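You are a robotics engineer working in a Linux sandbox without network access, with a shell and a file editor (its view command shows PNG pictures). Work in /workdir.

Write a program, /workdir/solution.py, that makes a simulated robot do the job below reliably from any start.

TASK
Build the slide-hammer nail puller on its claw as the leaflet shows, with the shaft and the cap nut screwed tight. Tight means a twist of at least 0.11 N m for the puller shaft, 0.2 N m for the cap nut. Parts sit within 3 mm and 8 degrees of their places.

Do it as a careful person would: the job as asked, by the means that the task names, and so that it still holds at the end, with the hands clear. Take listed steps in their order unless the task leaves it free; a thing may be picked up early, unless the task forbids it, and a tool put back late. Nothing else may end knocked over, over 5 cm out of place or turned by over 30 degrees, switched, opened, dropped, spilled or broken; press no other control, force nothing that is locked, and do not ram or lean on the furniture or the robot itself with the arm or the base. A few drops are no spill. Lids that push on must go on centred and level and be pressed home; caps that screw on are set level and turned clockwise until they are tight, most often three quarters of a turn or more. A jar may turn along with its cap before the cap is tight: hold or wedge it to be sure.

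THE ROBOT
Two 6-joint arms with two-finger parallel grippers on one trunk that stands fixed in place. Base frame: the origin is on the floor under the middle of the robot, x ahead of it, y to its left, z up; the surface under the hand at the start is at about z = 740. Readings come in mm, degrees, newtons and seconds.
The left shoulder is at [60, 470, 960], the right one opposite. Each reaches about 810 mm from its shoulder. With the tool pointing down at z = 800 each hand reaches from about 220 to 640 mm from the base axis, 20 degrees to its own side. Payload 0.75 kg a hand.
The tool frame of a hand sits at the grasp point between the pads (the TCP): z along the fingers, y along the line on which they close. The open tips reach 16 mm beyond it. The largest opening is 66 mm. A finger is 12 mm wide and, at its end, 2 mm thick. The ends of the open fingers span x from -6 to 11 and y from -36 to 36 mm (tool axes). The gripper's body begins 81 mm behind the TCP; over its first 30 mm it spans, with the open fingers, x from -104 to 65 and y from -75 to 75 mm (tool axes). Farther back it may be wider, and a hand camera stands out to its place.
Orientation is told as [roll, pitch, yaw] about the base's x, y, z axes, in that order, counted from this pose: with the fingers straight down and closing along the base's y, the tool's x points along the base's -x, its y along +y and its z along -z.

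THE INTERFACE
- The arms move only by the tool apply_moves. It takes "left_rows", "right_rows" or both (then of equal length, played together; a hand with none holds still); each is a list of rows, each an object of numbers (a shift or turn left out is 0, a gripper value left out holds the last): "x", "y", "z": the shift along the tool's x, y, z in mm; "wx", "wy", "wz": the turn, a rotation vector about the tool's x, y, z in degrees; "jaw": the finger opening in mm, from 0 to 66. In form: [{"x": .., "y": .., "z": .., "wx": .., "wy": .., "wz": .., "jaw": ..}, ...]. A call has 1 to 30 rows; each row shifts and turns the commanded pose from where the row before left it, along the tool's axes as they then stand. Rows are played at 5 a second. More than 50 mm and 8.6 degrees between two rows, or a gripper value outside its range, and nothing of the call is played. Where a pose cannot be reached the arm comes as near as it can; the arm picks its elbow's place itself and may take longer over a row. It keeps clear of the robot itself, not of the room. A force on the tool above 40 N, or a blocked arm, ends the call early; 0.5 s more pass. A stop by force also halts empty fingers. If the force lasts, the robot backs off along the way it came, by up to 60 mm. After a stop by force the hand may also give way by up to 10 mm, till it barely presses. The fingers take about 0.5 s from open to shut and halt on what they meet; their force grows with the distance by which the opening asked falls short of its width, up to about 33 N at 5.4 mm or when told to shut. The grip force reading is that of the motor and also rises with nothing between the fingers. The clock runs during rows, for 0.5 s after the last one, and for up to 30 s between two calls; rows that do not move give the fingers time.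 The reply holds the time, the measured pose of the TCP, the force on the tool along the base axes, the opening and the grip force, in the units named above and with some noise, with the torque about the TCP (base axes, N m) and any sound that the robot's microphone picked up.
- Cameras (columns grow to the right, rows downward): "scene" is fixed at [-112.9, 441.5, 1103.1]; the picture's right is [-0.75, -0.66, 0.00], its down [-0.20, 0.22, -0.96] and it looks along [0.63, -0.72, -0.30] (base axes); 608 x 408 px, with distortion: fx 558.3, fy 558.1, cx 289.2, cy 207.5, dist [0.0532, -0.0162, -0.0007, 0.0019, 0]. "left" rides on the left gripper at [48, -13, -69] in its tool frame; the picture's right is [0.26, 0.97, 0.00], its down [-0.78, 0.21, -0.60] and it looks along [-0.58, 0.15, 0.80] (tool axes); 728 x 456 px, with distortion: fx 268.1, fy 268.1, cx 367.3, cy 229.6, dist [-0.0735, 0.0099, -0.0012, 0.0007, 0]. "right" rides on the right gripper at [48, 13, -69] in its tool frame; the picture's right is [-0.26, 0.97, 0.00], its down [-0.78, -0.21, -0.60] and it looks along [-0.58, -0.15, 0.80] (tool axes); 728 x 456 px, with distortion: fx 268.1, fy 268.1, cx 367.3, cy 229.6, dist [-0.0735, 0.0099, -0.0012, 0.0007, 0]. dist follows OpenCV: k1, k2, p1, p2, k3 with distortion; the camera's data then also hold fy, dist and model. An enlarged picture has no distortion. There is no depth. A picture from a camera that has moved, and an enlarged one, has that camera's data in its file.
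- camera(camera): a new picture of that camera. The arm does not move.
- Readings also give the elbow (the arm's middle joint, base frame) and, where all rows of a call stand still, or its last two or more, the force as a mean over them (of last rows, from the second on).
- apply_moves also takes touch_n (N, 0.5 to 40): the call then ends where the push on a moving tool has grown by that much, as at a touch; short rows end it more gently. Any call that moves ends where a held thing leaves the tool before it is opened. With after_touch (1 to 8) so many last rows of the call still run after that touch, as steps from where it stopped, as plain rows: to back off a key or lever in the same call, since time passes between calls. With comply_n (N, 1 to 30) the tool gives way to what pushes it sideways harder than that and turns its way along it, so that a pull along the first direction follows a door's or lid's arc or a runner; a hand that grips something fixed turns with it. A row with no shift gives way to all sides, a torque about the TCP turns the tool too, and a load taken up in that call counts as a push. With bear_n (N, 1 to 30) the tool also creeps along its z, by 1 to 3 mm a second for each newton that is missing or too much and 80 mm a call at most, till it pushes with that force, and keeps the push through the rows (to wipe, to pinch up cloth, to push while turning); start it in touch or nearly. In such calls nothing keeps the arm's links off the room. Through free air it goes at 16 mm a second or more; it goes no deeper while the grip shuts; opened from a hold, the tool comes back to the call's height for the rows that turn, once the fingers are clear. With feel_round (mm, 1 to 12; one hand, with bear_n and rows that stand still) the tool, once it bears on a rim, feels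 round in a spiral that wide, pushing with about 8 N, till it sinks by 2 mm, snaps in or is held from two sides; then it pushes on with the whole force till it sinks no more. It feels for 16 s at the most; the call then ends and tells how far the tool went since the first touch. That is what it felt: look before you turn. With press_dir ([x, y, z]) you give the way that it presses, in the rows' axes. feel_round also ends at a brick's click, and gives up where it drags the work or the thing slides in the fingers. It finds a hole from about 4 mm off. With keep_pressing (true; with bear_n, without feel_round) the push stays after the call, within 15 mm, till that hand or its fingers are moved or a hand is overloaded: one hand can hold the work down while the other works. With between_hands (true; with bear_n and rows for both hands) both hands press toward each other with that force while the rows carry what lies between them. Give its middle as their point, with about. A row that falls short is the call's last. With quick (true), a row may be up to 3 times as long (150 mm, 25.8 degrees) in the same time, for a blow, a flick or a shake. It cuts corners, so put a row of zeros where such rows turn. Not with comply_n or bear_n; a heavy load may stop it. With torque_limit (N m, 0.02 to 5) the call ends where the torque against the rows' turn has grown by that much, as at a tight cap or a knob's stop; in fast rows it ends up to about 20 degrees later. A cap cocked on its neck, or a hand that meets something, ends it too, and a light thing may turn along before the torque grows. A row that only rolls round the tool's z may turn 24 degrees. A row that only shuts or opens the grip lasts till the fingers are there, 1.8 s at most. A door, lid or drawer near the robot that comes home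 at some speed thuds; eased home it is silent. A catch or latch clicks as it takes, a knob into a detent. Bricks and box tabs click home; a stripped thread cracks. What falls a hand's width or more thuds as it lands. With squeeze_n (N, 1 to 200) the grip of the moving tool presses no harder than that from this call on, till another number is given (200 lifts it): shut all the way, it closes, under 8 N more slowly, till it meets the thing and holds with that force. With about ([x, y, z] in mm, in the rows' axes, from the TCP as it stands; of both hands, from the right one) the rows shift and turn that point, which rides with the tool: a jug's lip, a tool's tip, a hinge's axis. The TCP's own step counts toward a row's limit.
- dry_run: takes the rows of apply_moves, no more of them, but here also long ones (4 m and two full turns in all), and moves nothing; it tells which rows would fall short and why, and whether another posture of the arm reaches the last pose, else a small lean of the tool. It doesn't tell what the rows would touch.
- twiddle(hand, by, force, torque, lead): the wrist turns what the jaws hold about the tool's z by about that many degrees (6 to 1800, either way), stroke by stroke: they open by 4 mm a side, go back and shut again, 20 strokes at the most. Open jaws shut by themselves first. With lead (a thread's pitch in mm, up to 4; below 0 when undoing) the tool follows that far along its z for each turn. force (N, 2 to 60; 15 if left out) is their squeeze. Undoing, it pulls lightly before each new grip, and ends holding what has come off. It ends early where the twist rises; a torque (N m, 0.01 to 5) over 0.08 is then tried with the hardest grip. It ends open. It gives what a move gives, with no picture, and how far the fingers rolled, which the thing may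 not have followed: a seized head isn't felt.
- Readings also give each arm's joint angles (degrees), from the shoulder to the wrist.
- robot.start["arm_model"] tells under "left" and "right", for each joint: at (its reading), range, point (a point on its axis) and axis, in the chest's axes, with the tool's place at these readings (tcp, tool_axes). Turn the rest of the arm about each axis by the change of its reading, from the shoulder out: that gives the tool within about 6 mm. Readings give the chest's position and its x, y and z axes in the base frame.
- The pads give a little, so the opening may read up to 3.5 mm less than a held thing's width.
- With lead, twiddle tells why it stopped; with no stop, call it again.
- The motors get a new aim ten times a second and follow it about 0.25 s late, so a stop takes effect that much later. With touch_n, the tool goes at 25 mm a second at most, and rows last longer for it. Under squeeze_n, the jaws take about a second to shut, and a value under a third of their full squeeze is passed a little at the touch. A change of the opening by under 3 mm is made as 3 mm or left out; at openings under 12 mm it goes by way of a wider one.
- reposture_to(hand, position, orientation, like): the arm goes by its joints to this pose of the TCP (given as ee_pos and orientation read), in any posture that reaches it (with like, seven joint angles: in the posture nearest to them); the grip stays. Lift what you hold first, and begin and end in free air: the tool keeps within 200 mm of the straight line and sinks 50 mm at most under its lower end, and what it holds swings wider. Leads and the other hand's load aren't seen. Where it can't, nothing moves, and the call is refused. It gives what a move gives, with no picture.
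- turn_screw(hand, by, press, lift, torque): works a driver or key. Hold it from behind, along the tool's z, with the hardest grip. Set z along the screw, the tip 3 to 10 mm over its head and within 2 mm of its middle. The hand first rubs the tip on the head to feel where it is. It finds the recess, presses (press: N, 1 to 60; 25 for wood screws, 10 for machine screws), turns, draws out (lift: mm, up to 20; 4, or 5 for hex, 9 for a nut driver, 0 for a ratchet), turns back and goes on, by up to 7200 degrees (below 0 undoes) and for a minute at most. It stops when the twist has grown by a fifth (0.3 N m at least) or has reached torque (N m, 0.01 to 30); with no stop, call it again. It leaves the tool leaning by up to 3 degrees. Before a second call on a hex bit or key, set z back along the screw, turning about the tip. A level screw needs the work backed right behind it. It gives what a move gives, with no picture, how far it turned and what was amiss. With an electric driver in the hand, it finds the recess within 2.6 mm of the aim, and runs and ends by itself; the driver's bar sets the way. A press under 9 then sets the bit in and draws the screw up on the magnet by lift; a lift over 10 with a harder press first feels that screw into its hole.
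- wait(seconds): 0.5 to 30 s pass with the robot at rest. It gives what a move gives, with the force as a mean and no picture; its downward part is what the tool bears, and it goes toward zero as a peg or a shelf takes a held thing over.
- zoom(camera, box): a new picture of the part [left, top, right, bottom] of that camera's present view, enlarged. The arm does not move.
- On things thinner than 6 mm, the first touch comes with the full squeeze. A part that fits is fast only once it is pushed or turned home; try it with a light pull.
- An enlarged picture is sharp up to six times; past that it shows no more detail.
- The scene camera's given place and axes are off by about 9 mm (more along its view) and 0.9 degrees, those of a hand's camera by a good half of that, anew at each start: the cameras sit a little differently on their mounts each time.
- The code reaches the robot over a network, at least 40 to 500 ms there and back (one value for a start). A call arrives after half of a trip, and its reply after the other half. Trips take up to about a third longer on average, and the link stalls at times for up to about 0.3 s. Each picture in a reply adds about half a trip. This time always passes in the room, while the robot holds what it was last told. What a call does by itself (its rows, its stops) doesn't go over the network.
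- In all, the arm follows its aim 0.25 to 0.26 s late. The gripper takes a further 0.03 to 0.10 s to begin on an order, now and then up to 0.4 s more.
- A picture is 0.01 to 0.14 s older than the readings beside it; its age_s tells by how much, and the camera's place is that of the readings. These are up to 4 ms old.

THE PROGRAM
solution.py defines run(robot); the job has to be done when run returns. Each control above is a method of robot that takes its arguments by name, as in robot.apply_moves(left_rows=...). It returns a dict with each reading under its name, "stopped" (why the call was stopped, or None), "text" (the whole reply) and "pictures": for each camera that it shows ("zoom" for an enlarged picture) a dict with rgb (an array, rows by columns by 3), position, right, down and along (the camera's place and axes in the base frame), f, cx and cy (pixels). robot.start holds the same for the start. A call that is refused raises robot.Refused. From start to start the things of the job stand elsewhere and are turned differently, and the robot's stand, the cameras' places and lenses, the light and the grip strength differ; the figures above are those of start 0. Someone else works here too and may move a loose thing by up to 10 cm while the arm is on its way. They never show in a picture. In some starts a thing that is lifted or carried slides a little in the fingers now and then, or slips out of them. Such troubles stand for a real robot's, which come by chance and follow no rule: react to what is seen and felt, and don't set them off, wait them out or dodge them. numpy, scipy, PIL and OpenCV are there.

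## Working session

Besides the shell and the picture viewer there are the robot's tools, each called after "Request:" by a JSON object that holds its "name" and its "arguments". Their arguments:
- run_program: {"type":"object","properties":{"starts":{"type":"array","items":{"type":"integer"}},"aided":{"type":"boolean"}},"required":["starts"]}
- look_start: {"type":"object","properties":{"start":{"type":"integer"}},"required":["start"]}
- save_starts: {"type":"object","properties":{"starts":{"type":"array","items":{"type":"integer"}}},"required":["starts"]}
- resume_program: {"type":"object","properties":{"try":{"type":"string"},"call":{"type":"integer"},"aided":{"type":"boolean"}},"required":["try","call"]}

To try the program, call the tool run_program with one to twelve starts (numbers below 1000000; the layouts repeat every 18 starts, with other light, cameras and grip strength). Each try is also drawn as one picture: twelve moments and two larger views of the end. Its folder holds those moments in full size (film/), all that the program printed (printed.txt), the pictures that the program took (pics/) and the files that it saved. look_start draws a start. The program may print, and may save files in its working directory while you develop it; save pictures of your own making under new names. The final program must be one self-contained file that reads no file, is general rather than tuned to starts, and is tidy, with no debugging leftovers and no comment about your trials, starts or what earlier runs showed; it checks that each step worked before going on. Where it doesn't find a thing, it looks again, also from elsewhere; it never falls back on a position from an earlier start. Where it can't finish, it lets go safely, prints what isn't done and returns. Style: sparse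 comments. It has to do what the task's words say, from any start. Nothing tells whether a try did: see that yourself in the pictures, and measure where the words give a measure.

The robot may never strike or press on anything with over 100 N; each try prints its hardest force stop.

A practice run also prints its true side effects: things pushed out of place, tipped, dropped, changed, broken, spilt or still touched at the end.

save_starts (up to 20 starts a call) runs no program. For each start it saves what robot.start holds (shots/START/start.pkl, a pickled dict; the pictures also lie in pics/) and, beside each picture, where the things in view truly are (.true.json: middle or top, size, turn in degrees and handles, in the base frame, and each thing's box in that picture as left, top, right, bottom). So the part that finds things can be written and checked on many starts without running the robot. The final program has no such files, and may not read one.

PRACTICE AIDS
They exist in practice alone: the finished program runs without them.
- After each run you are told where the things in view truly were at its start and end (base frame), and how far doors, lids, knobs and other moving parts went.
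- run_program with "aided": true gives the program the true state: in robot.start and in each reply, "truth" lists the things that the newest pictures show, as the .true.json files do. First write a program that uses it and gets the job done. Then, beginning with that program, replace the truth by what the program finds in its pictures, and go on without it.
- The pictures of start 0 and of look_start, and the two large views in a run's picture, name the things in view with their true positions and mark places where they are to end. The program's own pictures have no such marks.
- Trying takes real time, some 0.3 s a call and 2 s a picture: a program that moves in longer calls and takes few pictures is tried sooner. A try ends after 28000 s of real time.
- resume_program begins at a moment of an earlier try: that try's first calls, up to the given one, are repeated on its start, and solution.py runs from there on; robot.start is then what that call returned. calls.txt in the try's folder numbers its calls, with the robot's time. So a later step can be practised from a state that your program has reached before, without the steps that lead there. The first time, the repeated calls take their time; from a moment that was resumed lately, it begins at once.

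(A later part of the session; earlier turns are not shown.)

```bash
cd /workdir; cat > solution.py <<'E'
import numpy as np
from scipy.spatial.transform import Rotation
np.set_printoptions(precision=1,suppress=True)
def run(robot):
    r=robot.start; f=open('log.txt','w')
    def show(t): print(t,r['time'],r['left_ee_pos'],r['left_wrist_force'],r['left_joint angles'],r['stopped'],file=f,flush=True)
    def go(d,n):
        nonlocal r
        R=Rotation.from_euler('xyz',r['left_orientation'],degrees=True).as_matrix()@np.diag([-1.,1,-1]); s=np.array(d)@R/n
        r=robot.apply_moves(left_rows=[dict(x=s[0],y=s[1],z=s[2])]*n); show((d,n))
    r=robot.wait(seconds=1); show('w'); r=robot.wait(seconds=3); show('w')
    for n in (8,4,2):
        go([0,0,50],n); r=robot.wait(seconds=1); show('w')
    go([0,0,50],8); go([0,0,-100],5); go([0,0,-50],5); go([0,0,100],3);  r=robot.wait(seconds=1); show('w')
E
```

```text
(no output)
```

Request:
{"name": "resume_program", "arguments": {"try": "runs/016_start15", "call": 357}}

```text
start 15: the program ran to its end; ended at 636 s after 13 calls; force stops 0; side effects: np weight is still touched; picture: runs/017_start15/film.png
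truly, at the start (base frame, mm): anvil ring middle [439.0, 15.0, 744.0], turned -80.0 degrees; rubber buffer middle [499.0, -99.0, 745.0], turned 156.0 degrees; sliding weight middle [642.0, 89.0, 769.0], turned -8.0 degrees; stop collar middle [356.0, 204.0, 746.0], turned -68.0 degrees; brass ferrule middle [441.0, -133.0, 744.0], turned -146.0 degrees; leather grip middle [569.0, 188.0, 749.0], turned -88.0 degrees; white spacer middle [438.0, 68.0, 744.0], turned 55.0 degrees; leather grip middle [505.0, 107.0, 749.0], turned 35.0 degrees; brass ferrule middle [569.0, -192.0, 744.0], turned -61.0 degrees; puller shaft middle [386.0, -11.0, 760.0], turned 180.0 degrees; cap nut middle [478.0, 171.0, 750.0], turned 87.0 degrees; tote end middle [510.0, -327.0, 827.0], turned -90.0 degrees; puller claw middle [550.0, 19.0, 765.0], turned -90.0 degrees; tote end middle [510.0, -369.0, 827.0], turned -90.0 degrees; wax middle [415.0, 325.0, 749.0], turned -78.0 degrees; cross divider middle [510.0, -411.0, 770.0], turned -90.0 degrees
truly, at the end (base frame, mm): anvil ring middle [551.0, 0.0, 797.0], turned -56.0 degrees; rubber buffer middle [551.0, 0.0, 806.0], turned 122.0 degrees; sliding weight middle [633.0, 92.0, 966.0], turned -22.0 degrees; stop collar middle [356.0, 204.0, 746.0], turned -68.0 degrees; brass ferrule middle [441.0, -133.0, 744.0], turned -146.0 degrees; leather grip middle [569.0, 188.0, 749.0], turned -88.0 degrees; white spacer middle [648.0, 236.0, 744.0], turned -177.0 degrees; leather grip middle [505.0, 107.0, 749.0], turned 35.0 degrees; brass ferrule middle [569.0, -192.0, 744.0], turned -61.0 degrees; puller shaft middle [550.0, 0.0, 886.0], turned 41.0 degrees; cap nut middle [478.0, 171.0, 750.0], turned 87.0 degrees; nail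 puller leaflet middle [802.0, 72.0, 873.0], turned -97.0 degrees; puller claw middle [550.0, 19.0, 765.0], turned -90.0 degrees; brads middle [595.0, 320.0, 749.0], turned -81.0 degrees; pins middle [505.0, 325.0, 749.0], turned -95.0 degrees; tote end middle [510.0, -369.0, 827.0], turned -90.0 degrees
truly, parts that move: blue card box inner wall turns from 90 (shut) to 0 (open) degrees: 0 at the start, 0 to 0 on the way, 0 at the end; blue card box wall top turns from 90 (shut) to 0 (open) degrees: -0 at the start, -0 to -0 on the way, -0 at the end; blue card box right front ear turns from 90 (shut) to 0 (open) degrees: -0 at the start, -0 to -0 on the way, -0 at the end; blue card box front wall turns from 90 (shut) to 0 (open) degrees: -0 at the start, -0 to -0 on the way, -0 at the end; blue card box right side turns from 90 (shut) to 0 (open) degrees: 0 at the start, 0 to 0 on the way, 0 at the end; blue card box right back ear turns from 90 (shut) to 0 (open) degrees: 0 at the start, 0 to 0 on the way, 0 at the end; blue card box right lid wing turns from 90 (shut) to 0 (open) degrees: 0 at the start, 0 to 0 on the way, 0 at the end
```

```bash
cd /workdir; cat runs/017*/log.txt | cut -c1-200
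```

```text
w 614.1 [629.0, 87.6, 822.0] [2.9, -2.1, -8.1] [25.3, 60.5, 0.0, 48.5, 47.4, 44.6, -71.9] None
w 617.8 [629.6, 87.6, 823.7] [6.7, -2.5, -8.0] [25.2, 60.4, 0.0, 48.5, 47.4, 44.6, -71.8] None
([0, 0, 50], 8) 620.1 [628.5, 88.7, 866.8] [1.6, -0.6, -8.0] [25.2, 56.5, 0.0, 47.4, 43.6, 48.4, -66.3] None
w 621.7 [629.1, 88.4, 869.4] [4.2, -1.8, -7.5] [25.2, 56.3, 0.0, 47.4, 43.6, 48.4, -66.3] None
([0, 0, 50], 4) 623.2 [628.0, 88.9, 917.4] [0.3, 0.0, -7.0] [25.2, 53.2, 0.0, 44.1, 40.0, 53.4, -60.6] None
w 624.8 [628.3, 89.3, 918.5] [2.0, -1.3, -7.3] [25.2, 53.1, 0.0, 44.0, 39.9, 53.4, -60.6] None
([0, 0, 50], 2) 626.2 [626.2, 90.6, 970.9] [-0.2, 0.2, -7.1] [25.2, 51.1, 0.0, 37.8, 36.6, 59.8, -54.5] None
w 627.8 [626.6, 90.4, 973.0] [-1.5, 0.3, -6.8] [25.1, 51.1, 0.0, 37.5, 36.6, 59.9, -54.5] None
([0, 0, 50], 8) 630.1 [626.6, 91.4, 1043.5] [-5.1, 2.8, -4.5] [25.1, 55.7, 0.0, 15.5, 32.7, 72.7, -44.9] None
([0, 0, -100], 5) 631.8 [628.2, 91.8, 930.9] [8.9, -3.8, -3.6] [25.0, 51.2, 0.0, 45.6, 40.1, 52.7, -61.1] None
([0, 0, -50], 5) 633.4 [629.7, 90.8, 900.9] [1.6, -1.0, -2.6] [25.0, 52.3, 0.0, 49.9, 44.2, 47.5, -67.3] None
([0, 0, 100], 3) 634.7 [629.5, 90.5, 968.1] [0.2, -0.6, -7.0] [25.0, 52.1, 0.0, 36.5, 36.5, 60.0, -54.4] None
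w 636.3 [629.5, 90.7, 969.7] [0.2, 0.3, -7.9] [25.0, 52.1, 0.0, 36.3, 36.4, 60.2, -54.3] None
```

```bash
cd /workdir; ls; wc -l p/*; cat tools/b.sh; cat p/1kin.py p/2view.py p/3arm.py
```

```text
__pycache__
p
pics
runs
shots
solution.py
src
start0
tools
   99 p/1kin.py
   50 p/2view.py
  200 p/3arm.py
  122 p/4cal.py
   77 p/5fit.py
  214 p/6bench.py
  199 p/7room.py
  490 p/8job.py
   25 p/dev.py
 1476 total
cat p/[0-9]*.py p/dev.py "$@" > solution.py; python -m pyflakes solution.py 2>/dev/null | grep -v unused; python -m py_compile solution.py; date +%T
"""Builds the slide-hammer nail puller on its claw. Lengths are in mm, in the base frame."""
import itertools

import cv2
import numpy as np
from scipy import ndimage, sparse
from scipy.optimize import least_squares, linear_sum_assignment
from scipy.sparse.csgraph import connected_components, dijkstra
from scipy.spatial.transform import Rotation

DEG = np.pi / 180
UP = np.array([0., 0., 1.])
TABLE = 740.
UPPER_ARM, FOREARM, HAND, CRANK = np.hypot(300, 60), 300., 199.7, np.arctan2(60, 300)
HOME = np.array([0, -26, 112, 0, 95, 0]) * DEG
REACH = np.array([550, 550, 400, 160, 250, 100])  # about how far each joint swings the hand, per radian
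norm = np.linalg.norm


class Trouble(Exception):
    """A step did not work out."""


class Dropped(Trouble):
    """The held part left the fingers."""


# ---------------------------------------------------------------- geometry

def rot(axis, angle):
    angle = np.asarray(angle, float)
    i, j = (axis + 1) % 3, (axis + 2) % 3
    R = np.zeros(angle.shape + (3, 3))
    R[..., axis, axis] = 1
    R[..., i, i] = R[..., j, j] = np.cos(angle)
    R[..., j, i] = np.sin(angle)
    R[..., i, j] = -np.sin(angle)
    return R


def turn(vector):
    return Rotation.from_rotvec(vector).as_matrix()


def rotvec(R):
    return Rotation.from_matrix(R).as_rotvec()


def inv(R):
    return np.swapaxes(R, -1, -2)


def unit(v):
    return v / np.maximum(norm(v, axis=-1, keepdims=True), 1e-12)


def wrap(angle):
    return (angle + np.pi) % (2 * np.pi) - np.pi


def heading(v):
    return np.arctan2(v[1], v[0]) / DEG


def tool(azimuth, tilt, roll=0):
    """Tool axes with the fingers leaning from straight down by tilt toward azimuth."""
    return rot(2, azimuth * DEG) @ rot(1, (180 - tilt) * DEG) @ rot(2, roll * DEG)


def frame(axis):
    x = unit(np.cross([0., 1, 0] if abs(axis[2]) > 0.7 else UP, axis))
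    return np.array([x, np.cross(axis, x), axis]).T


def chain(q):
    """TCP, tool axes, wrist and elbow, counted from the shoulder."""
    q = np.moveaxis(q, -1, 0)
    swing = rot(2, q[0])
    elbow = (swing @ rot(1, q[1] + CRANK))[..., 2] * UPPER_ARM
    fore = swing @ rot(1, q[1] + q[2])
    wrist = elbow + fore[..., 2] * FOREARM
    R = fore @ rot(2, q[3]) @ rot(1, q[4]) @ rot(2, q[5])
    return wrist + R[..., 2] * HAND, R, wrist, elbow


def unchain(p, R, bend):
    """Joint angles with the wrist bent to the given side; NaN where out of reach."""
    w = p - R[..., 2] * HAND
    d = norm(w, axis=-1)
    d = np.where((d > 150) & (d < UPPER_ARM + FOREARM - 4), d, np.nan)
    q0 = np.arctan2(w[..., 1], w[..., 0])
    chord = np.arctan2(np.hypot(w[..., 0], w[..., 1]), w[..., 2])
    q1 = chord - np.arccos((UPPER_ARM ** 2 + d * d - FOREARM ** 2) / (2 * UPPER_ARM * d)) - CRANK
    pitch = chord + np.arccos((FOREARM ** 2 + d * d - UPPER_ARM ** 2) / (2 * FOREARM * d))
    M = inv(rot(2, q0) @ rot(1, pitch)) @ R
    q3 = np.arctan2(bend * M[..., 1, 2], bend * M[..., 0, 2])
    q4 = bend * np.arccos(np.clip(M[..., 2, 2], -1, 1))
    q5 = np.arctan2(bend * M[..., 2, 1], -bend * M[..., 2, 0])
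    return np.stack([q0, q1, pitch - q1, q3, q4, q5], -1)


class View:
    """A picture together with the place and axes of its camera."""

    def __init__(self, picture):
        self.rgb = picture['rgb']
        self.size = np.array(self.rgb.shape[1::-1])
        self.focal = np.array([picture['f'], picture.get('fy', picture['f'])])
        self.centre = np.array([picture['cx'], picture['cy']])
        self.dist = np.array(picture.get('dist', [0.] * 5), float)
        self.p = np.array(picture['position'], float)
        self.R = turn(rotvec(np.array([picture[k] for k in ('right', 'down', 'along')]).T))
        self.free = np.ones(self.rgb.shape[:2], np.uint8)
        self.fields = {}

    def project(self, X):
        Y = (np.asarray(X, float) - self.p) @ self.R
        n = Y[..., :2] / np.maximum(Y[..., 2:], 1e-3)
        if self.dist.any():
            x, y, k = n[..., 0], n[..., 1], self.dist
            r = np.minimum(x * x + y * y, 6)
            g = 1 + r * (k[0] + r * (k[1] + r * k[4]))
            n = np.stack([x * g + 2 * k[2] * x * y + k[3] * (r + 2 * x * x),
                          y * g + 2 * k[3] * x * y + k[2] * (r + 2 * y * y)], -1)
        return np.clip(n * self.focal + self.centre, -1e4, 1e4)

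    def undistort(self, uv):
        K = np.array([[self.focal[0], 0, self.centre[0]], [0, self.focal[1], self.centre[1]], [0, 0, 1]])
        uv = np.array(uv, float).reshape(-1, 1, 2)
        return cv2.undistortPointsIter(uv, K, self.dist, None, None, (3, 30, 1e-9))[:, 0]

    def sample(self, uv, image):
        flat = uv.reshape(-1, 2).astype(np.float32)
        rows = np.resize(flat, (len(flat) // 1024 + 1, 1024, 2))
        out = cv2.remap(image, rows, None, cv2.INTER_LINEAR)
        return out.reshape((-1,) + image.shape[2:])[:len(flat)].reshape(uv.shape[:-1] + image.shape[2:])

    def shows(self, uv):
        return np.all((uv > 2) & (uv < self.size - 3), -1) & (self.sample(uv, self.free) > 0)

    def edges(self, blur):
        """Squared colour contrast per pixel, as a vector at twice the angle of the edge's normal."""
        blur = 0.8 * 1.4 ** round(np.log(max(blur, 0.8) / 0.8) / np.log(1.4))
        if blur not in self.fields:
            tone = cv2.GaussianBlur(16 * np.sqrt(self.rgb.astype(np.float32) + 4), (0, 0), blur)
            gy, gx = (g * np.float32(2.5 * blur) for g in np.gradient(tone, axis=(0, 1)))
            self.fields = dict(list(self.fields.items())[-1:])
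            self.fields[blur] = np.dstack([np.sum(gx * gx - gy * gy, 2), np.sum(2 * gx * gy, 2)])
        return self.fields[blur]


# ---------------------------------------------------------------- arms

class Arm:
    """One arm. Poses are true ones: the readings corrected by the calibrated errors."""

    def __init__(self, robot, name):
        self.robot, self.name, self.reply = robot, name, robot.start
        self.side = 1 if name == 'left' else -1
        self.sign = np.array([-1., 1, 1, -1, 1, -1]) if name == 'left' else np.ones(6)
        model = robot.start['arm_model'][name]
        self.shoulder = np.round(robot.start['chest position']) + model['point'][1]
        self.limits = np.sort(np.delete(model['range'], 2, 0) * self.sign[:, None], 1) * DEG
        self.lens = View(robot.start['pictures'][name])
        self.mounts = []
        self.note_mount(self.lens)
        self.errors = np.zeros(18)  # joint zeros; shift and turn of the shoulder; of the camera
        self.jaw, self.load = 66., None
        self.resync()

    def get(self, what):
        return np.array(self.reply[f'{self.name}_{what}'], float)

    def read_pose(self):
        R = Rotation.from_euler('xyz', self.get('orientation'), degrees=True).as_matrix()
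        return self.get('ee_pos'), R @ np.diag([-1., 1, -1])

    def joints(self, pose=None, rough=None):
        """Joint angles, refined by the finer reading of the pose."""
        p, R = pose or self.read_pose()
        if rough is None:
            rough = np.delete(self.get('joint angles'), 2) * self.sign * DEG

        def misfit(q):
            a, A = chain(q)[:2]
            return np.r_[(a + self.shoulder - p) / 0.1, rotvec(A @ R.T) / (0.05 * DEG), (q - rough) / (0.2 * DEG)]
        return least_squares(misfit, rough, method='lm').x

    def resync(self):
        self.sent = self.read_pose()
        self.q = self.joints()
        self.goal, self.sense, self.bias = self.q.copy(), np.zeros(6), np.zeros(6)

    def links(self, q, errors=None):
        errors = self.errors if errors is None else errors
        p, R, wrist, elbow = chain(q + errors[:6] * DEG)
        base, B = self.shoulder + errors[6:9], turn(errors[9:12] * DEG)
        return base + p @ B.T, B @ R, base + wrist @ B.T, base + elbow @ B.T

    def pose(self):
        return self.links(self.q)[:2]

    def aimed(self):
        return self.links(self.goal)[:2]

    def solve(self, p, R, bend=1):
        B = turn(self.errors[9:12] * DEG)
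        return unchain((p - self.shoulder - self.errors[6:9]) @ B, B.T @ R, bend) - self.errors[:6] * DEG

    def usable(self, q):
        """Inside the joint ranges, and neither elbow nor wrist near to straight."""
        inside = np.all((q > self.limits[:, 0] + 4 * DEG) & (q < self.limits[:, 1] - 4 * DEG), -1)
        return inside & (abs(q[..., 4]) > 11 * DEG) & (q[..., 2] > 30 * DEG)

    def note_mount(self, view):
        p, R = self.read_pose()
        self.mounts.append(np.r_[(view.p - p) @ R, rotvec(R.T @ view.R)])
        self.mount = np.median(self.mounts, 0)

    def camera_on(self, p, R, errors=None):
        errors = self.errors if errors is None else errors
        return p + R @ (self.mount[:3] + errors[12:15]), R @ turn(errors[15:] * DEG) @ turn(self.mount[3:])

    def camera(self, q, errors=None):
        return self.camera_on(*self.links(q, errors)[:2], errors)

    def adopt(self, view, rough=None):
        """Gives a fresh picture its joint angles and its true camera pose."""
        R = view.R @ turn(self.mount[3:]).T
        view.arm, view.q = self, self.joints((view.p - R @ self.mount[:3], R), rough)
        view.p, view.R = self.camera(view.q)
        return view

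    def picture(self):
        return self.adopt(View(self.robot.camera(camera=self.name)['pictures'][self.name]))

    def zoom(self, point, reach):
        """An enlarged picture of all within reach of the point."""
        self.lens.p, self.lens.R = self.camera(self.q)
        uv = self.lens.project(point + reach * np.r_[np.eye(3), -np.eye(3)])
        half = np.maximum(np.ptp(uv, axis=0) / 2, 20)
        half = min(max(half / self.lens.size), 0.45) * self.lens.size
        middle = np.clip(self.lens.project(point), half + 1, self.lens.size - half - 1)
        box = [int(v) for v in np.r_[middle - half, middle + half]]
        self.q = (view := self.adopt(View(self.robot.zoom(camera=self.name, box=box)['pictures']['zoom']))).q
        return view

    def lag(self, q, sense):
        """How far the command has to lead each joint against its weight and friction."""
        elbow = np.sin(q[1] + CRANK) * UPPER_ARM
        wrist = elbow + np.sin(q[1] + q[2]) * FOREARM
        weight = 9.81e-3 * (0.86 * elbow + 1.2 * wrist + 64 * np.sin(q[1] + q[2] + q[4]))
        high = np.array([.13, 1.05 - .1 * weight, .38, .35, 0, .25])
        low = np.array([-.13, .78 - .25 * weight, -.38, -.05, -.35, -.4])
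        return ((high + low) / 2 + sense * (high - low) / 2) * DEG

    def follow(self, path, jaw=None, hold=1, **options):
        """Plays a path of joint angles. Returns why it was stopped, if it was."""
        commands = []
        for q in path:
            self.sense = np.clip(self.sense + (q - self.goal) / (0.08 * DEG), -1, 1)
            self.goal = q
            commands.append(q + self.lag(q, self.sense) + self.bias)
        rows = []
        for q in commands + commands[-1:] * hold:
            p, R = chain(q)[:2]
            p = p + self.shoulder
            a, A = self.sent
            step = np.r_[(p - a) @ A, rotvec(A.T @ R) / DEG]
            parts = int(max(norm(step[:3]) / 49, norm(step[3:]) / 8.5)) + 1
            for k in range(parts):
                shift = step[:3] @ turn(step[3:] * DEG * k / parts)
                rows.append(dict(zip(('x', 'y', 'z', 'wx', 'wy', 'wz'), (np.r_[shift, step[3:]] / parts).tolist())))
            self.sent = p, R
        if jaw is not None:
            self.jaw = rows[0]['jaw'] = float(jaw)
        for i in range(0, len(rows), 30):
            self.reply = self.robot.apply_moves(**{self.name + '_rows': rows[i:i + 30]}, **options)
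            if self.reply['stopped']:
                say(self.name, 'arm', self.reply['stopped'])
                self.resync()
                self.check_load()
                return self.reply['stopped']
        self.q = self.joints()
        MOVES.append((self.name, self.reply['time'], commands[-1], self.goal, self.q, self.sense.copy(), self.get('wrist_force'), self.get('wrist_torque'), self.get('opening')))  #dbg
        self.check_load()
        return None

    def check_load(self):
        if self.load and self.jaw == 0 and (self.get('opening') < 5 or 'left the tool' in str(self.reply['stopped'])):
            raise Dropped(f'the {self.load.name} slipped out of the fingers')

    def take(self, part, origin, axis, centred=False):
        """Notes how the part lies in the fingers."""
        p, R = self.pose()
        keep = [1, not centred, 1]
        spot, z = (origin - p) @ R * keep, unit(axis @ R * keep)
        x = unit(np.cross([0., 1, 0], z))
        self.load, part.origin, part.spot, part.hold = part, None, spot, np.array([x, np.cross(z, x), z])

    def held(self):
        p, R = self.pose()
        return p + R @ self.load.spot, R @ self.load.hold[2]

    def grip(self, jaw, **options):
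        self.follow([self.goal], jaw, **options)
        return self.get('opening')

    def facing(self):
        return heading(np.cross(self.pose()[1][:, 1], UP))

    def slide(self, shift):
        p, R = self.aimed()
        path = self.solve(p + np.linspace(0, 1, 2 + int(norm(shift) / 12))[1:, None] * shift, R, np.sign(self.goal[4]))
        return self.follow(path[np.isfinite(path).all(1)], hold=0) if np.isfinite(path).any() else 'out of reach'

    def hides(self, view, X):
        """Which of the points the fingers hide from a camera."""
        p, R = self.pose()
        eye, X, hidden = (view.p - p) @ R, (X - p) @ R, False
        for y in np.outer([1, -1], self.get('opening') / 2 + np.array([0.5, 4])).ravel():
            t = (y - eye[1]) / (X[:, 1] - eye[1] + 1e-9)
            x, _, z = (eye + t[:, None] * (X - eye)).T
            hidden |= (t > 0) & (t < 1.03) & (z < 17.5) & (z > -70) & (x > -3 - 0.38 * (16 - z)) & (x < 10.5 + 0.48 * (16 - z))
        return hidden


def joint_line(a, b):
    """Close steps from one posture to another; the wrist passes through straight by its pitch alone."""
    corners = [a, b]
    if a[4] * b[4] < 0:
        middle = a + (b - a) * a[4] / (a[4] - b[4])
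        corners[1:1] = [middle + np.eye(6)[4] * np.clip(end[4], -9 * DEG, 9 * DEG) for end in (a, b)]
    return np.concatenate([np.linspace(u, v, int(norm((v - u) * REACH) / 12) + 2) for u, v in zip(corners, corners[1:])])


def paced(path, speed=1.):
    """Picks rows along a path of close steps, so that the move starts and ends gently."""
    p, R = chain(path)[:2]
    rows = np.max([norm(np.diff(p, axis=0), axis=1) / 40, norm(rotvec(inv(R[:-1]) @ R[1:]), axis=1) / (7.5 * DEG),
                   abs(np.diff(path, axis=0)).max(1) / (12 * DEG)], 0)
    along = np.cumsum(np.r_[0, rows + 1e-9] / speed)
    n = int(along[-1]) + 2
    steps = np.minimum(np.minimum(np.arange(n) + 1, n - np.arange(n)), 2)
    return np.stack([np.interp(np.cumsum(steps) / steps.sum() * along[-1], along, column) for column in path.T], 1)


def say(*words):
    print(*words)
```

```bash
cd /workdir; cat p/7room.py p/dev.py
```

```text
# ---------------------------------------------------------------- keeping clear

def hand_points(jaw):
    """Points on the hand, in its tool axes."""
    fingers = [(16, -1.3, 8.7, 2), (2, -6, 13, 9), (-12, -11, 21, 17), (-28, -18, 30, 26), (-45, -25, 38, 36), (-60, -25, 38, 36)]
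    points = [(x, side * (jaw / 2 + y), z) for z, a, b, thick in fingers for side in (-1, 1)
              for x in np.linspace(a, b, 2 + int(b - a) // 25) for y in np.linspace(0, thick, 2 + thick // 25)]
    for box in [(np.linspace(-43, 43, 7), np.linspace(-75, 75, 11), [-74]), ([-43, 43], np.linspace(-75, 75, 6), [-110]),
                (np.linspace(-98, -56, 4), [-25, 0, 25], [-95]), ([-104], [-25, 0, 25], [-115, -140, -165]),
                ([48], [-25, 0, 25], [-69]), ([70], [-30, -10, 10, 30], [-85, -110])]:
        points += itertools.product(*box)
    return np.array(points, float)


def arm_balls(arm, q):
    """Middles and radii of balls that cover the arm behind the hand."""
    p, R, wrist, elbow = arm.links(q)
    balls = [wrist + R[..., 2] * d for d in (70, 35)] + [wrist + (elbow - wrist) * t for t in np.linspace(0, 1, 8)]
    return np.stack(balls, -2), np.r_[45, 45, np.full(8, 42)]


class Room:
    """What the arms have to keep clear of: a height map, the turned things and each other."""

    def __init__(self, arms, heights, things):
        self.arms, self.heights, self.things = arms, heights, things
        solid = TABLE + 3 * CELL * np.arange(70) < heights[..., None]
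        self.field = ndimage.distance_transform_edt(~solid, 3 * CELL).astype(np.float32) - 1.5 * CELL

    def gap(self, X, spare=None):
        """Distances from the things; those in spare count as so much farther away."""
        cells = (X - np.r_[GRID[0, 0], TABLE]) / (3 * CELL)
        gap = ndimage.map_coordinates(self.field, np.moveaxis(cells, -1, 0), order=1, mode='nearest')
        for thing in self.things:
            if thing.origin is not None:
                near = norm(X - thing.middle(), axis=-1) < thing.height / 2 + 100
                gap[near] = np.minimum(gap[near], thing.gap(X[near]) + (spare or {}).get(thing, 0))
        return gap

    def other(self, arm):
        return self.arms[arm is self.arms[0]]

    def clearance(self, arm, q, jaw, spare=None, close=False):
        """The least gap at each pose. Close to the work, the fingertips may come right down to the bench."""
        points = hand_points(jaw)
        if arm.load and not close:
            points = np.r_[points, arm.load.shell()]
        p, R = arm.links(q)[:2]
        balls, radii = arm_balls(arm, q)
        X = np.concatenate([p[..., None, :] + points @ inv(R), balls], -2)
        radii = np.r_[np.zeros(len(points)), radii]
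        floor = X[..., 2] - TABLE
        if close:
            floor = np.where(floor > 0.3 + 0.1 * np.r_[16 - points[:, 2], radii[len(points):] * 11], np.inf, 0)
        gap = np.minimum(self.gap(X, spare), floor)
        other = self.other(arm)
        p, R = other.pose()
        balls, sizes = arm_balls(other, other.q)
        for ball, size in zip(np.r_[p - np.outer([10, 45, 105], R[:, 2]), balls], np.r_[45, 72, 115, sizes]):
            if other not in (spare or {}) and norm(X[..., ::8, :] - ball, axis=-1).min() < size + 150:
                gap = np.minimum(gap, norm(X - ball, axis=-1) - size - 15)
        return (gap - radii).min(-1)

    def route(self, arm, goal, jaw):
        """A short joint path to the goal that keeps well clear of all, and the gaps along it."""
        nodes = [arm.goal, goal]
        for q in nodes[:2]:
            p, R = arm.links(q)[:2]
            back = unit((arm.shoulder - p) * [1, 1, 0])
            side = np.cross(UP, back)
            outs = 0, 110 * back, 70 * side, -70 * side, -90 * R[:, 2]
            shifts = [up * UP + out for up in (0, 50, 140, 290) for out in outs][1:]
            ends = arm.solve(p + shifts, R, np.sign(q[4]))
            nodes += list(ends[arm.usable(ends) & (abs(ends - q).max(1) < 2)]) + [np.r_[q[0], HOME[1:]]]
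        nodes = np.array(nodes)
        spare = self.clearance(arm, nodes, jaw)
        nodes = nodes[(spare > 12) | (np.arange(len(nodes)) < 2)]
        cost, known = norm((nodes[:, None] - nodes) * REACH, axis=2) + 40, {}
        while True:
            onward, stops = dijkstra(cost, indices=1, return_predecessors=True)[1], [0]
            while stops[-1] != 1:
                stops.append(onward[stops[-1]])
            legs = list(zip(stops, stops[1:]))
            if all(leg in known for leg in legs):
                break
            for a, b in set(legs) - set(known):
                q = joint_line(nodes[a], nodes[b])
                gap = self.clearance(arm, q, jaw)
                known[a, b], known[b, a] = (q, gap), (q[::-1], gap[::-1])
                risk = (np.maximum(28 - gap, 0) / 7) ** 2 + 30 * np.maximum(6 - gap, 0) ** 2
                cost[a, b] = cost[b, a] = cost[a, b] * (1 + risk.mean())
        path, gaps = (np.concatenate(column) for column in zip(*(known[leg] for leg in legs)))
        if gaps.min() < 15: say('ROUTE', arm.name, gaps.min(), spare[:2], len(legs), len(known) // 2)  #dbg
        if gaps.min() < min(4, spare[:2].min() - 3):
            raise Trouble(f'no clear way for the {arm.name} arm')
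        return path, gaps

    def travel(self, arm, goal, jaw=None):
        for _ in range(4):
            if abs(arm.q - goal).max() < 3 * DEG and jaw in (None, arm.jaw):
                return
            path, gaps = self.route(arm, goal, jaw or arm.jaw)
            stopped = arm.follow(paced(path, np.clip(ndimage.minimum_filter(gaps, 5) / 32, 0.3, 1)), jaw)
            if not stopped and abs(arm.q - goal).max() < 12 * DEG:
                return
            say('OFF', arm.name, stopped, (arm.q - goal) / DEG)  #dbg
            arm.resync()
        raise Trouble(f'the {arm.name} arm does not get to its place')

    def look(self, arm, point, cost, elevation, distances=(240, 290, 340), jaw=None):
        """Turns the arm's camera on the point, along the azimuth of least cost that it can take."""
        az, el, far = np.array(list(itertools.product(range(0, 360, 10), elevation + np.array([0, 9, 18]), distances))).T
        ray = (rot(2, az * DEG) @ rot(1, el * DEG))[..., 0]
        R = tool(az + 10 * arm.side, 72 - el)
        q = arm.solve(point - far[:, None] * ray - R @ arm.mount[:3], R)
        costs = np.where(arm.usable(q), cost(az) + 0.7 * el + far / 15 + 4 * norm(q - arm.q, axis=1), np.inf)
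        for i in np.argsort(costs)[:min(150, np.isfinite(costs).sum())]:
            sight = point - np.arange(40, far[i], 8)[:, None] * ray[i]
            if self.clearance(arm, q[i], jaw or arm.jaw) > 25 and self.gap(sight).min() > 9:
                self.travel(arm, q[i], jaw)
                return az[i]
        raise Trouble(f'the {arm.name} camera gets no clear view')


class Way:
    """A straight way, along an axis through base, for a spot that rides with the tool.

    The hand swings round the axis as it goes, which keeps its soft joints from sticking.
    """

    def __init__(self, arm, spot, hold, base, axis, marks, swings):
        self.arm, self.spot, self.hold, self.base, self.axis = arm, spot, hold, base, axis
        self.marks, self.swings = marks, np.array(swings, float)
        self.azimuth, self.bend, self.score, self.height, self.offset = 0., 1, -np.inf, marks[-1], np.zeros(3)

    def joints(self, height, azimuth=None):
        azimuth = self.azimuth + np.interp(height, self.marks, self.swings) if azimuth is None else azimuth
        R = frame(self.axis) @ rot(2, azimuth * DEG) @ self.hold
        return self.arm.solve(self.base + self.offset + np.multiply.outer(height, self.axis) - R @ self.spot, R, self.bend)

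    def plan(self, room, azimuths, jaw, spare, cost=np.zeros_like):
        """Takes the azimuth, swing and wrist bend with the most room and the easiest posture."""
        heights = np.unique(np.r_[self.marks, np.arange(self.marks[0], self.marks[-1], 25)])
        best = self.azimuth, self.swings, self.bend
        for swings, self.bend in itertools.product((self.swings, -self.swings), (1, -1)):
            q = self.joints(heights, azimuths[:, None] + np.interp(heights, self.marks, swings))
            good = self.arm.usable(q).all(1) & (abs(np.diff(q, axis=1)).max((1, 2)) < 1)
            if good.any():
                gap, q = room.clearance(self.arm, q[good], jaw, spare, close=True).min(1), abs(q[good]) / DEG
                ease = np.minimum(q[..., 4].min(1), 30) / 4 + np.minimum(q[..., 2].min(1), 55) / 5 - q[..., 3].max(1) / 30
                score = np.where(gap > 7, np.minimum(gap, 18) + ease - cost(azimuths[good] + swings[-2]), -np.inf)
                if score.max() > self.score:
                    self.score, best = score.max(), (azimuths[good][score.argmax()], swings, self.bend)
        self.azimuth, self.swings, self.bend = best
        return self

    def reached(self):
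        p, R = self.arm.pose()
        return p + R @ self.spot - self.base

    def go(self, height, step=4., steer=0.6, level=0., give=np.inf):
        """Moves in steps, steering out part of the miss sideways and lengthways. False if held up by more than give."""
        for h in np.linspace(self.height, height, int(abs(height - self.height) / step + 0.75) + 1)[1:]:
            path = self.joints(np.linspace(self.height, h, 2 + int(abs(h - self.height) / 10 + 0.7))[1:])
            if not np.isfinite(path).all():
                raise Trouble(f'the {self.arm.name} arm is out of reach')
            stopped = self.arm.follow(path, hold=0)
            lag = self.reached() @ self.axis - h
            say('  way', round(h, 1), self.reached() - h * self.axis, self.offset, self.arm.get('wrist_force'), self.arm.get('opening'))  #dbg
            self.height = h + lag if stopped else h
            if stopped or lag > give:
                return False
            self.offset = self.offset - steer * (self.reached() - (h + lag) * self.axis) - level * lag * self.axis
        return True

    def begin(self, room, jaw=None):
        self.height = self.marks[-1]
        room.travel(self.arm, self.joints(self.height), jaw)

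    def stroke(self, room, height, jaw, spare, through=None):
        """The longest run of azimuths, clockwise, that the hand can orbit at this height."""
        azimuths = (heading(self.base - self.arm.shoulder) if through is None else through) + np.arange(130, -131, -5.)
        q = self.joints(np.full(len(azimuths), height), azimuths)
        good = self.arm.usable(q) & (abs(q[:, 4]) > 14 * DEG)
        good[1:] &= abs(np.diff(q, axis=0)).max(1) < 0.5
        if good.any():
            good[good] = room.clearance(self.arm, q[good], jaw, spare, close=True) > 9
        good[26] |= through is not None
        runs = ndimage.label(good)[0]
        run = runs[26] if through is not None else np.bincount(runs, good).argmax()
        azimuths = azimuths[good & (runs == run)]
        return azimuths[abs(azimuths - np.median(azimuths)) <= 70] if len(azimuths) else azimuths

    def orbit(self, start, end, height=0., sink=0.):
        t = np.linspace(0, 1, int(abs(end - start) / 8) + 2)[1:]
        if self.arm.follow(self.joints(height - sink * t, start + (end - start) * t), hold=0):
            raise Trouble(f'the {self.arm.name} hand was stopped while turning')


import pickle, traceback
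np.set_printoptions(precision=1, suppress=True, linewidth=220)
MOVES = []; SHOTS = []; JOB = []
def say(*words):
    with open('log.txt', 'a') as f: print(int(max(a.reply['time'] for a in JOB[0].arms)) if JOB else '', *[round(float(w), 2) if isinstance(w, float) else w for w in words], file=f)
def keep(name, x):
    with open(name + '.pkl', 'wb') as f: pickle.dump(x, f)
def true_of(arm, names):
    return [(t['name'][:9], t['centre'], t.get('yaw'), t.get('tilt'), t.get('foot_top_z')) for t in arm.reply.get('truth', []) if t['name'] in names and (t['name'] not in ('brass ferrule', 'leather grip') or norm(np.array(t['centre']) - arm.pose()[0]) < 70)]
def note(tag, arm, part):
    say(tag, part.name, arm.name, 'F', arm.get('wrist_force'), 'T', arm.reply[arm.name + '_wrist_torque'], 'o', arm.get('opening'), arm.reply.get('heard', ''), true_of(arm, [part.name]))
def shot(tag, arm, part, views, origin, axis, share, extra=None):
    if 'truth' in arm.robot.start: arm.reply = arm.robot.wait(seconds=0.5)
    guess = arm.held() if arm.load else (part.origin, part.axis)
    say(tag, len(SHOTS), part.name, 'share', share, 'moved', None if guess[0] is None else origin - guess[0], 'lean', (axis - guess[1]) / DEG, *(['post', extra[3], extra[1] - extra[4]] if extra else []))
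    d = dict(tag=tag, part=JOB[0].parts.index(part), arm=arm.name, pose=arm.pose(), opening=arm.get('opening'), guess=guess, fit=(origin, axis, share), extra=extra, truth=arm.reply.get('truth'),
             views=[dict(png=cv2.imencode('.png', v.rgb)[1], focal=v.focal, centre=v.centre, dist=v.dist, p=v.p, R=v.R, arm=v.arm.name, free=cv2.imencode('.png', v.free)[1]) for v in views])
    keep(f'shot{len(SHOTS):02d}', d); SHOTS.append(1)
def run(robot):
    JOB.append(Job(robot))
    try: JOB[0].run()
    except Exception: say(traceback.format_exc()); print('EXC')
    say('END')
```

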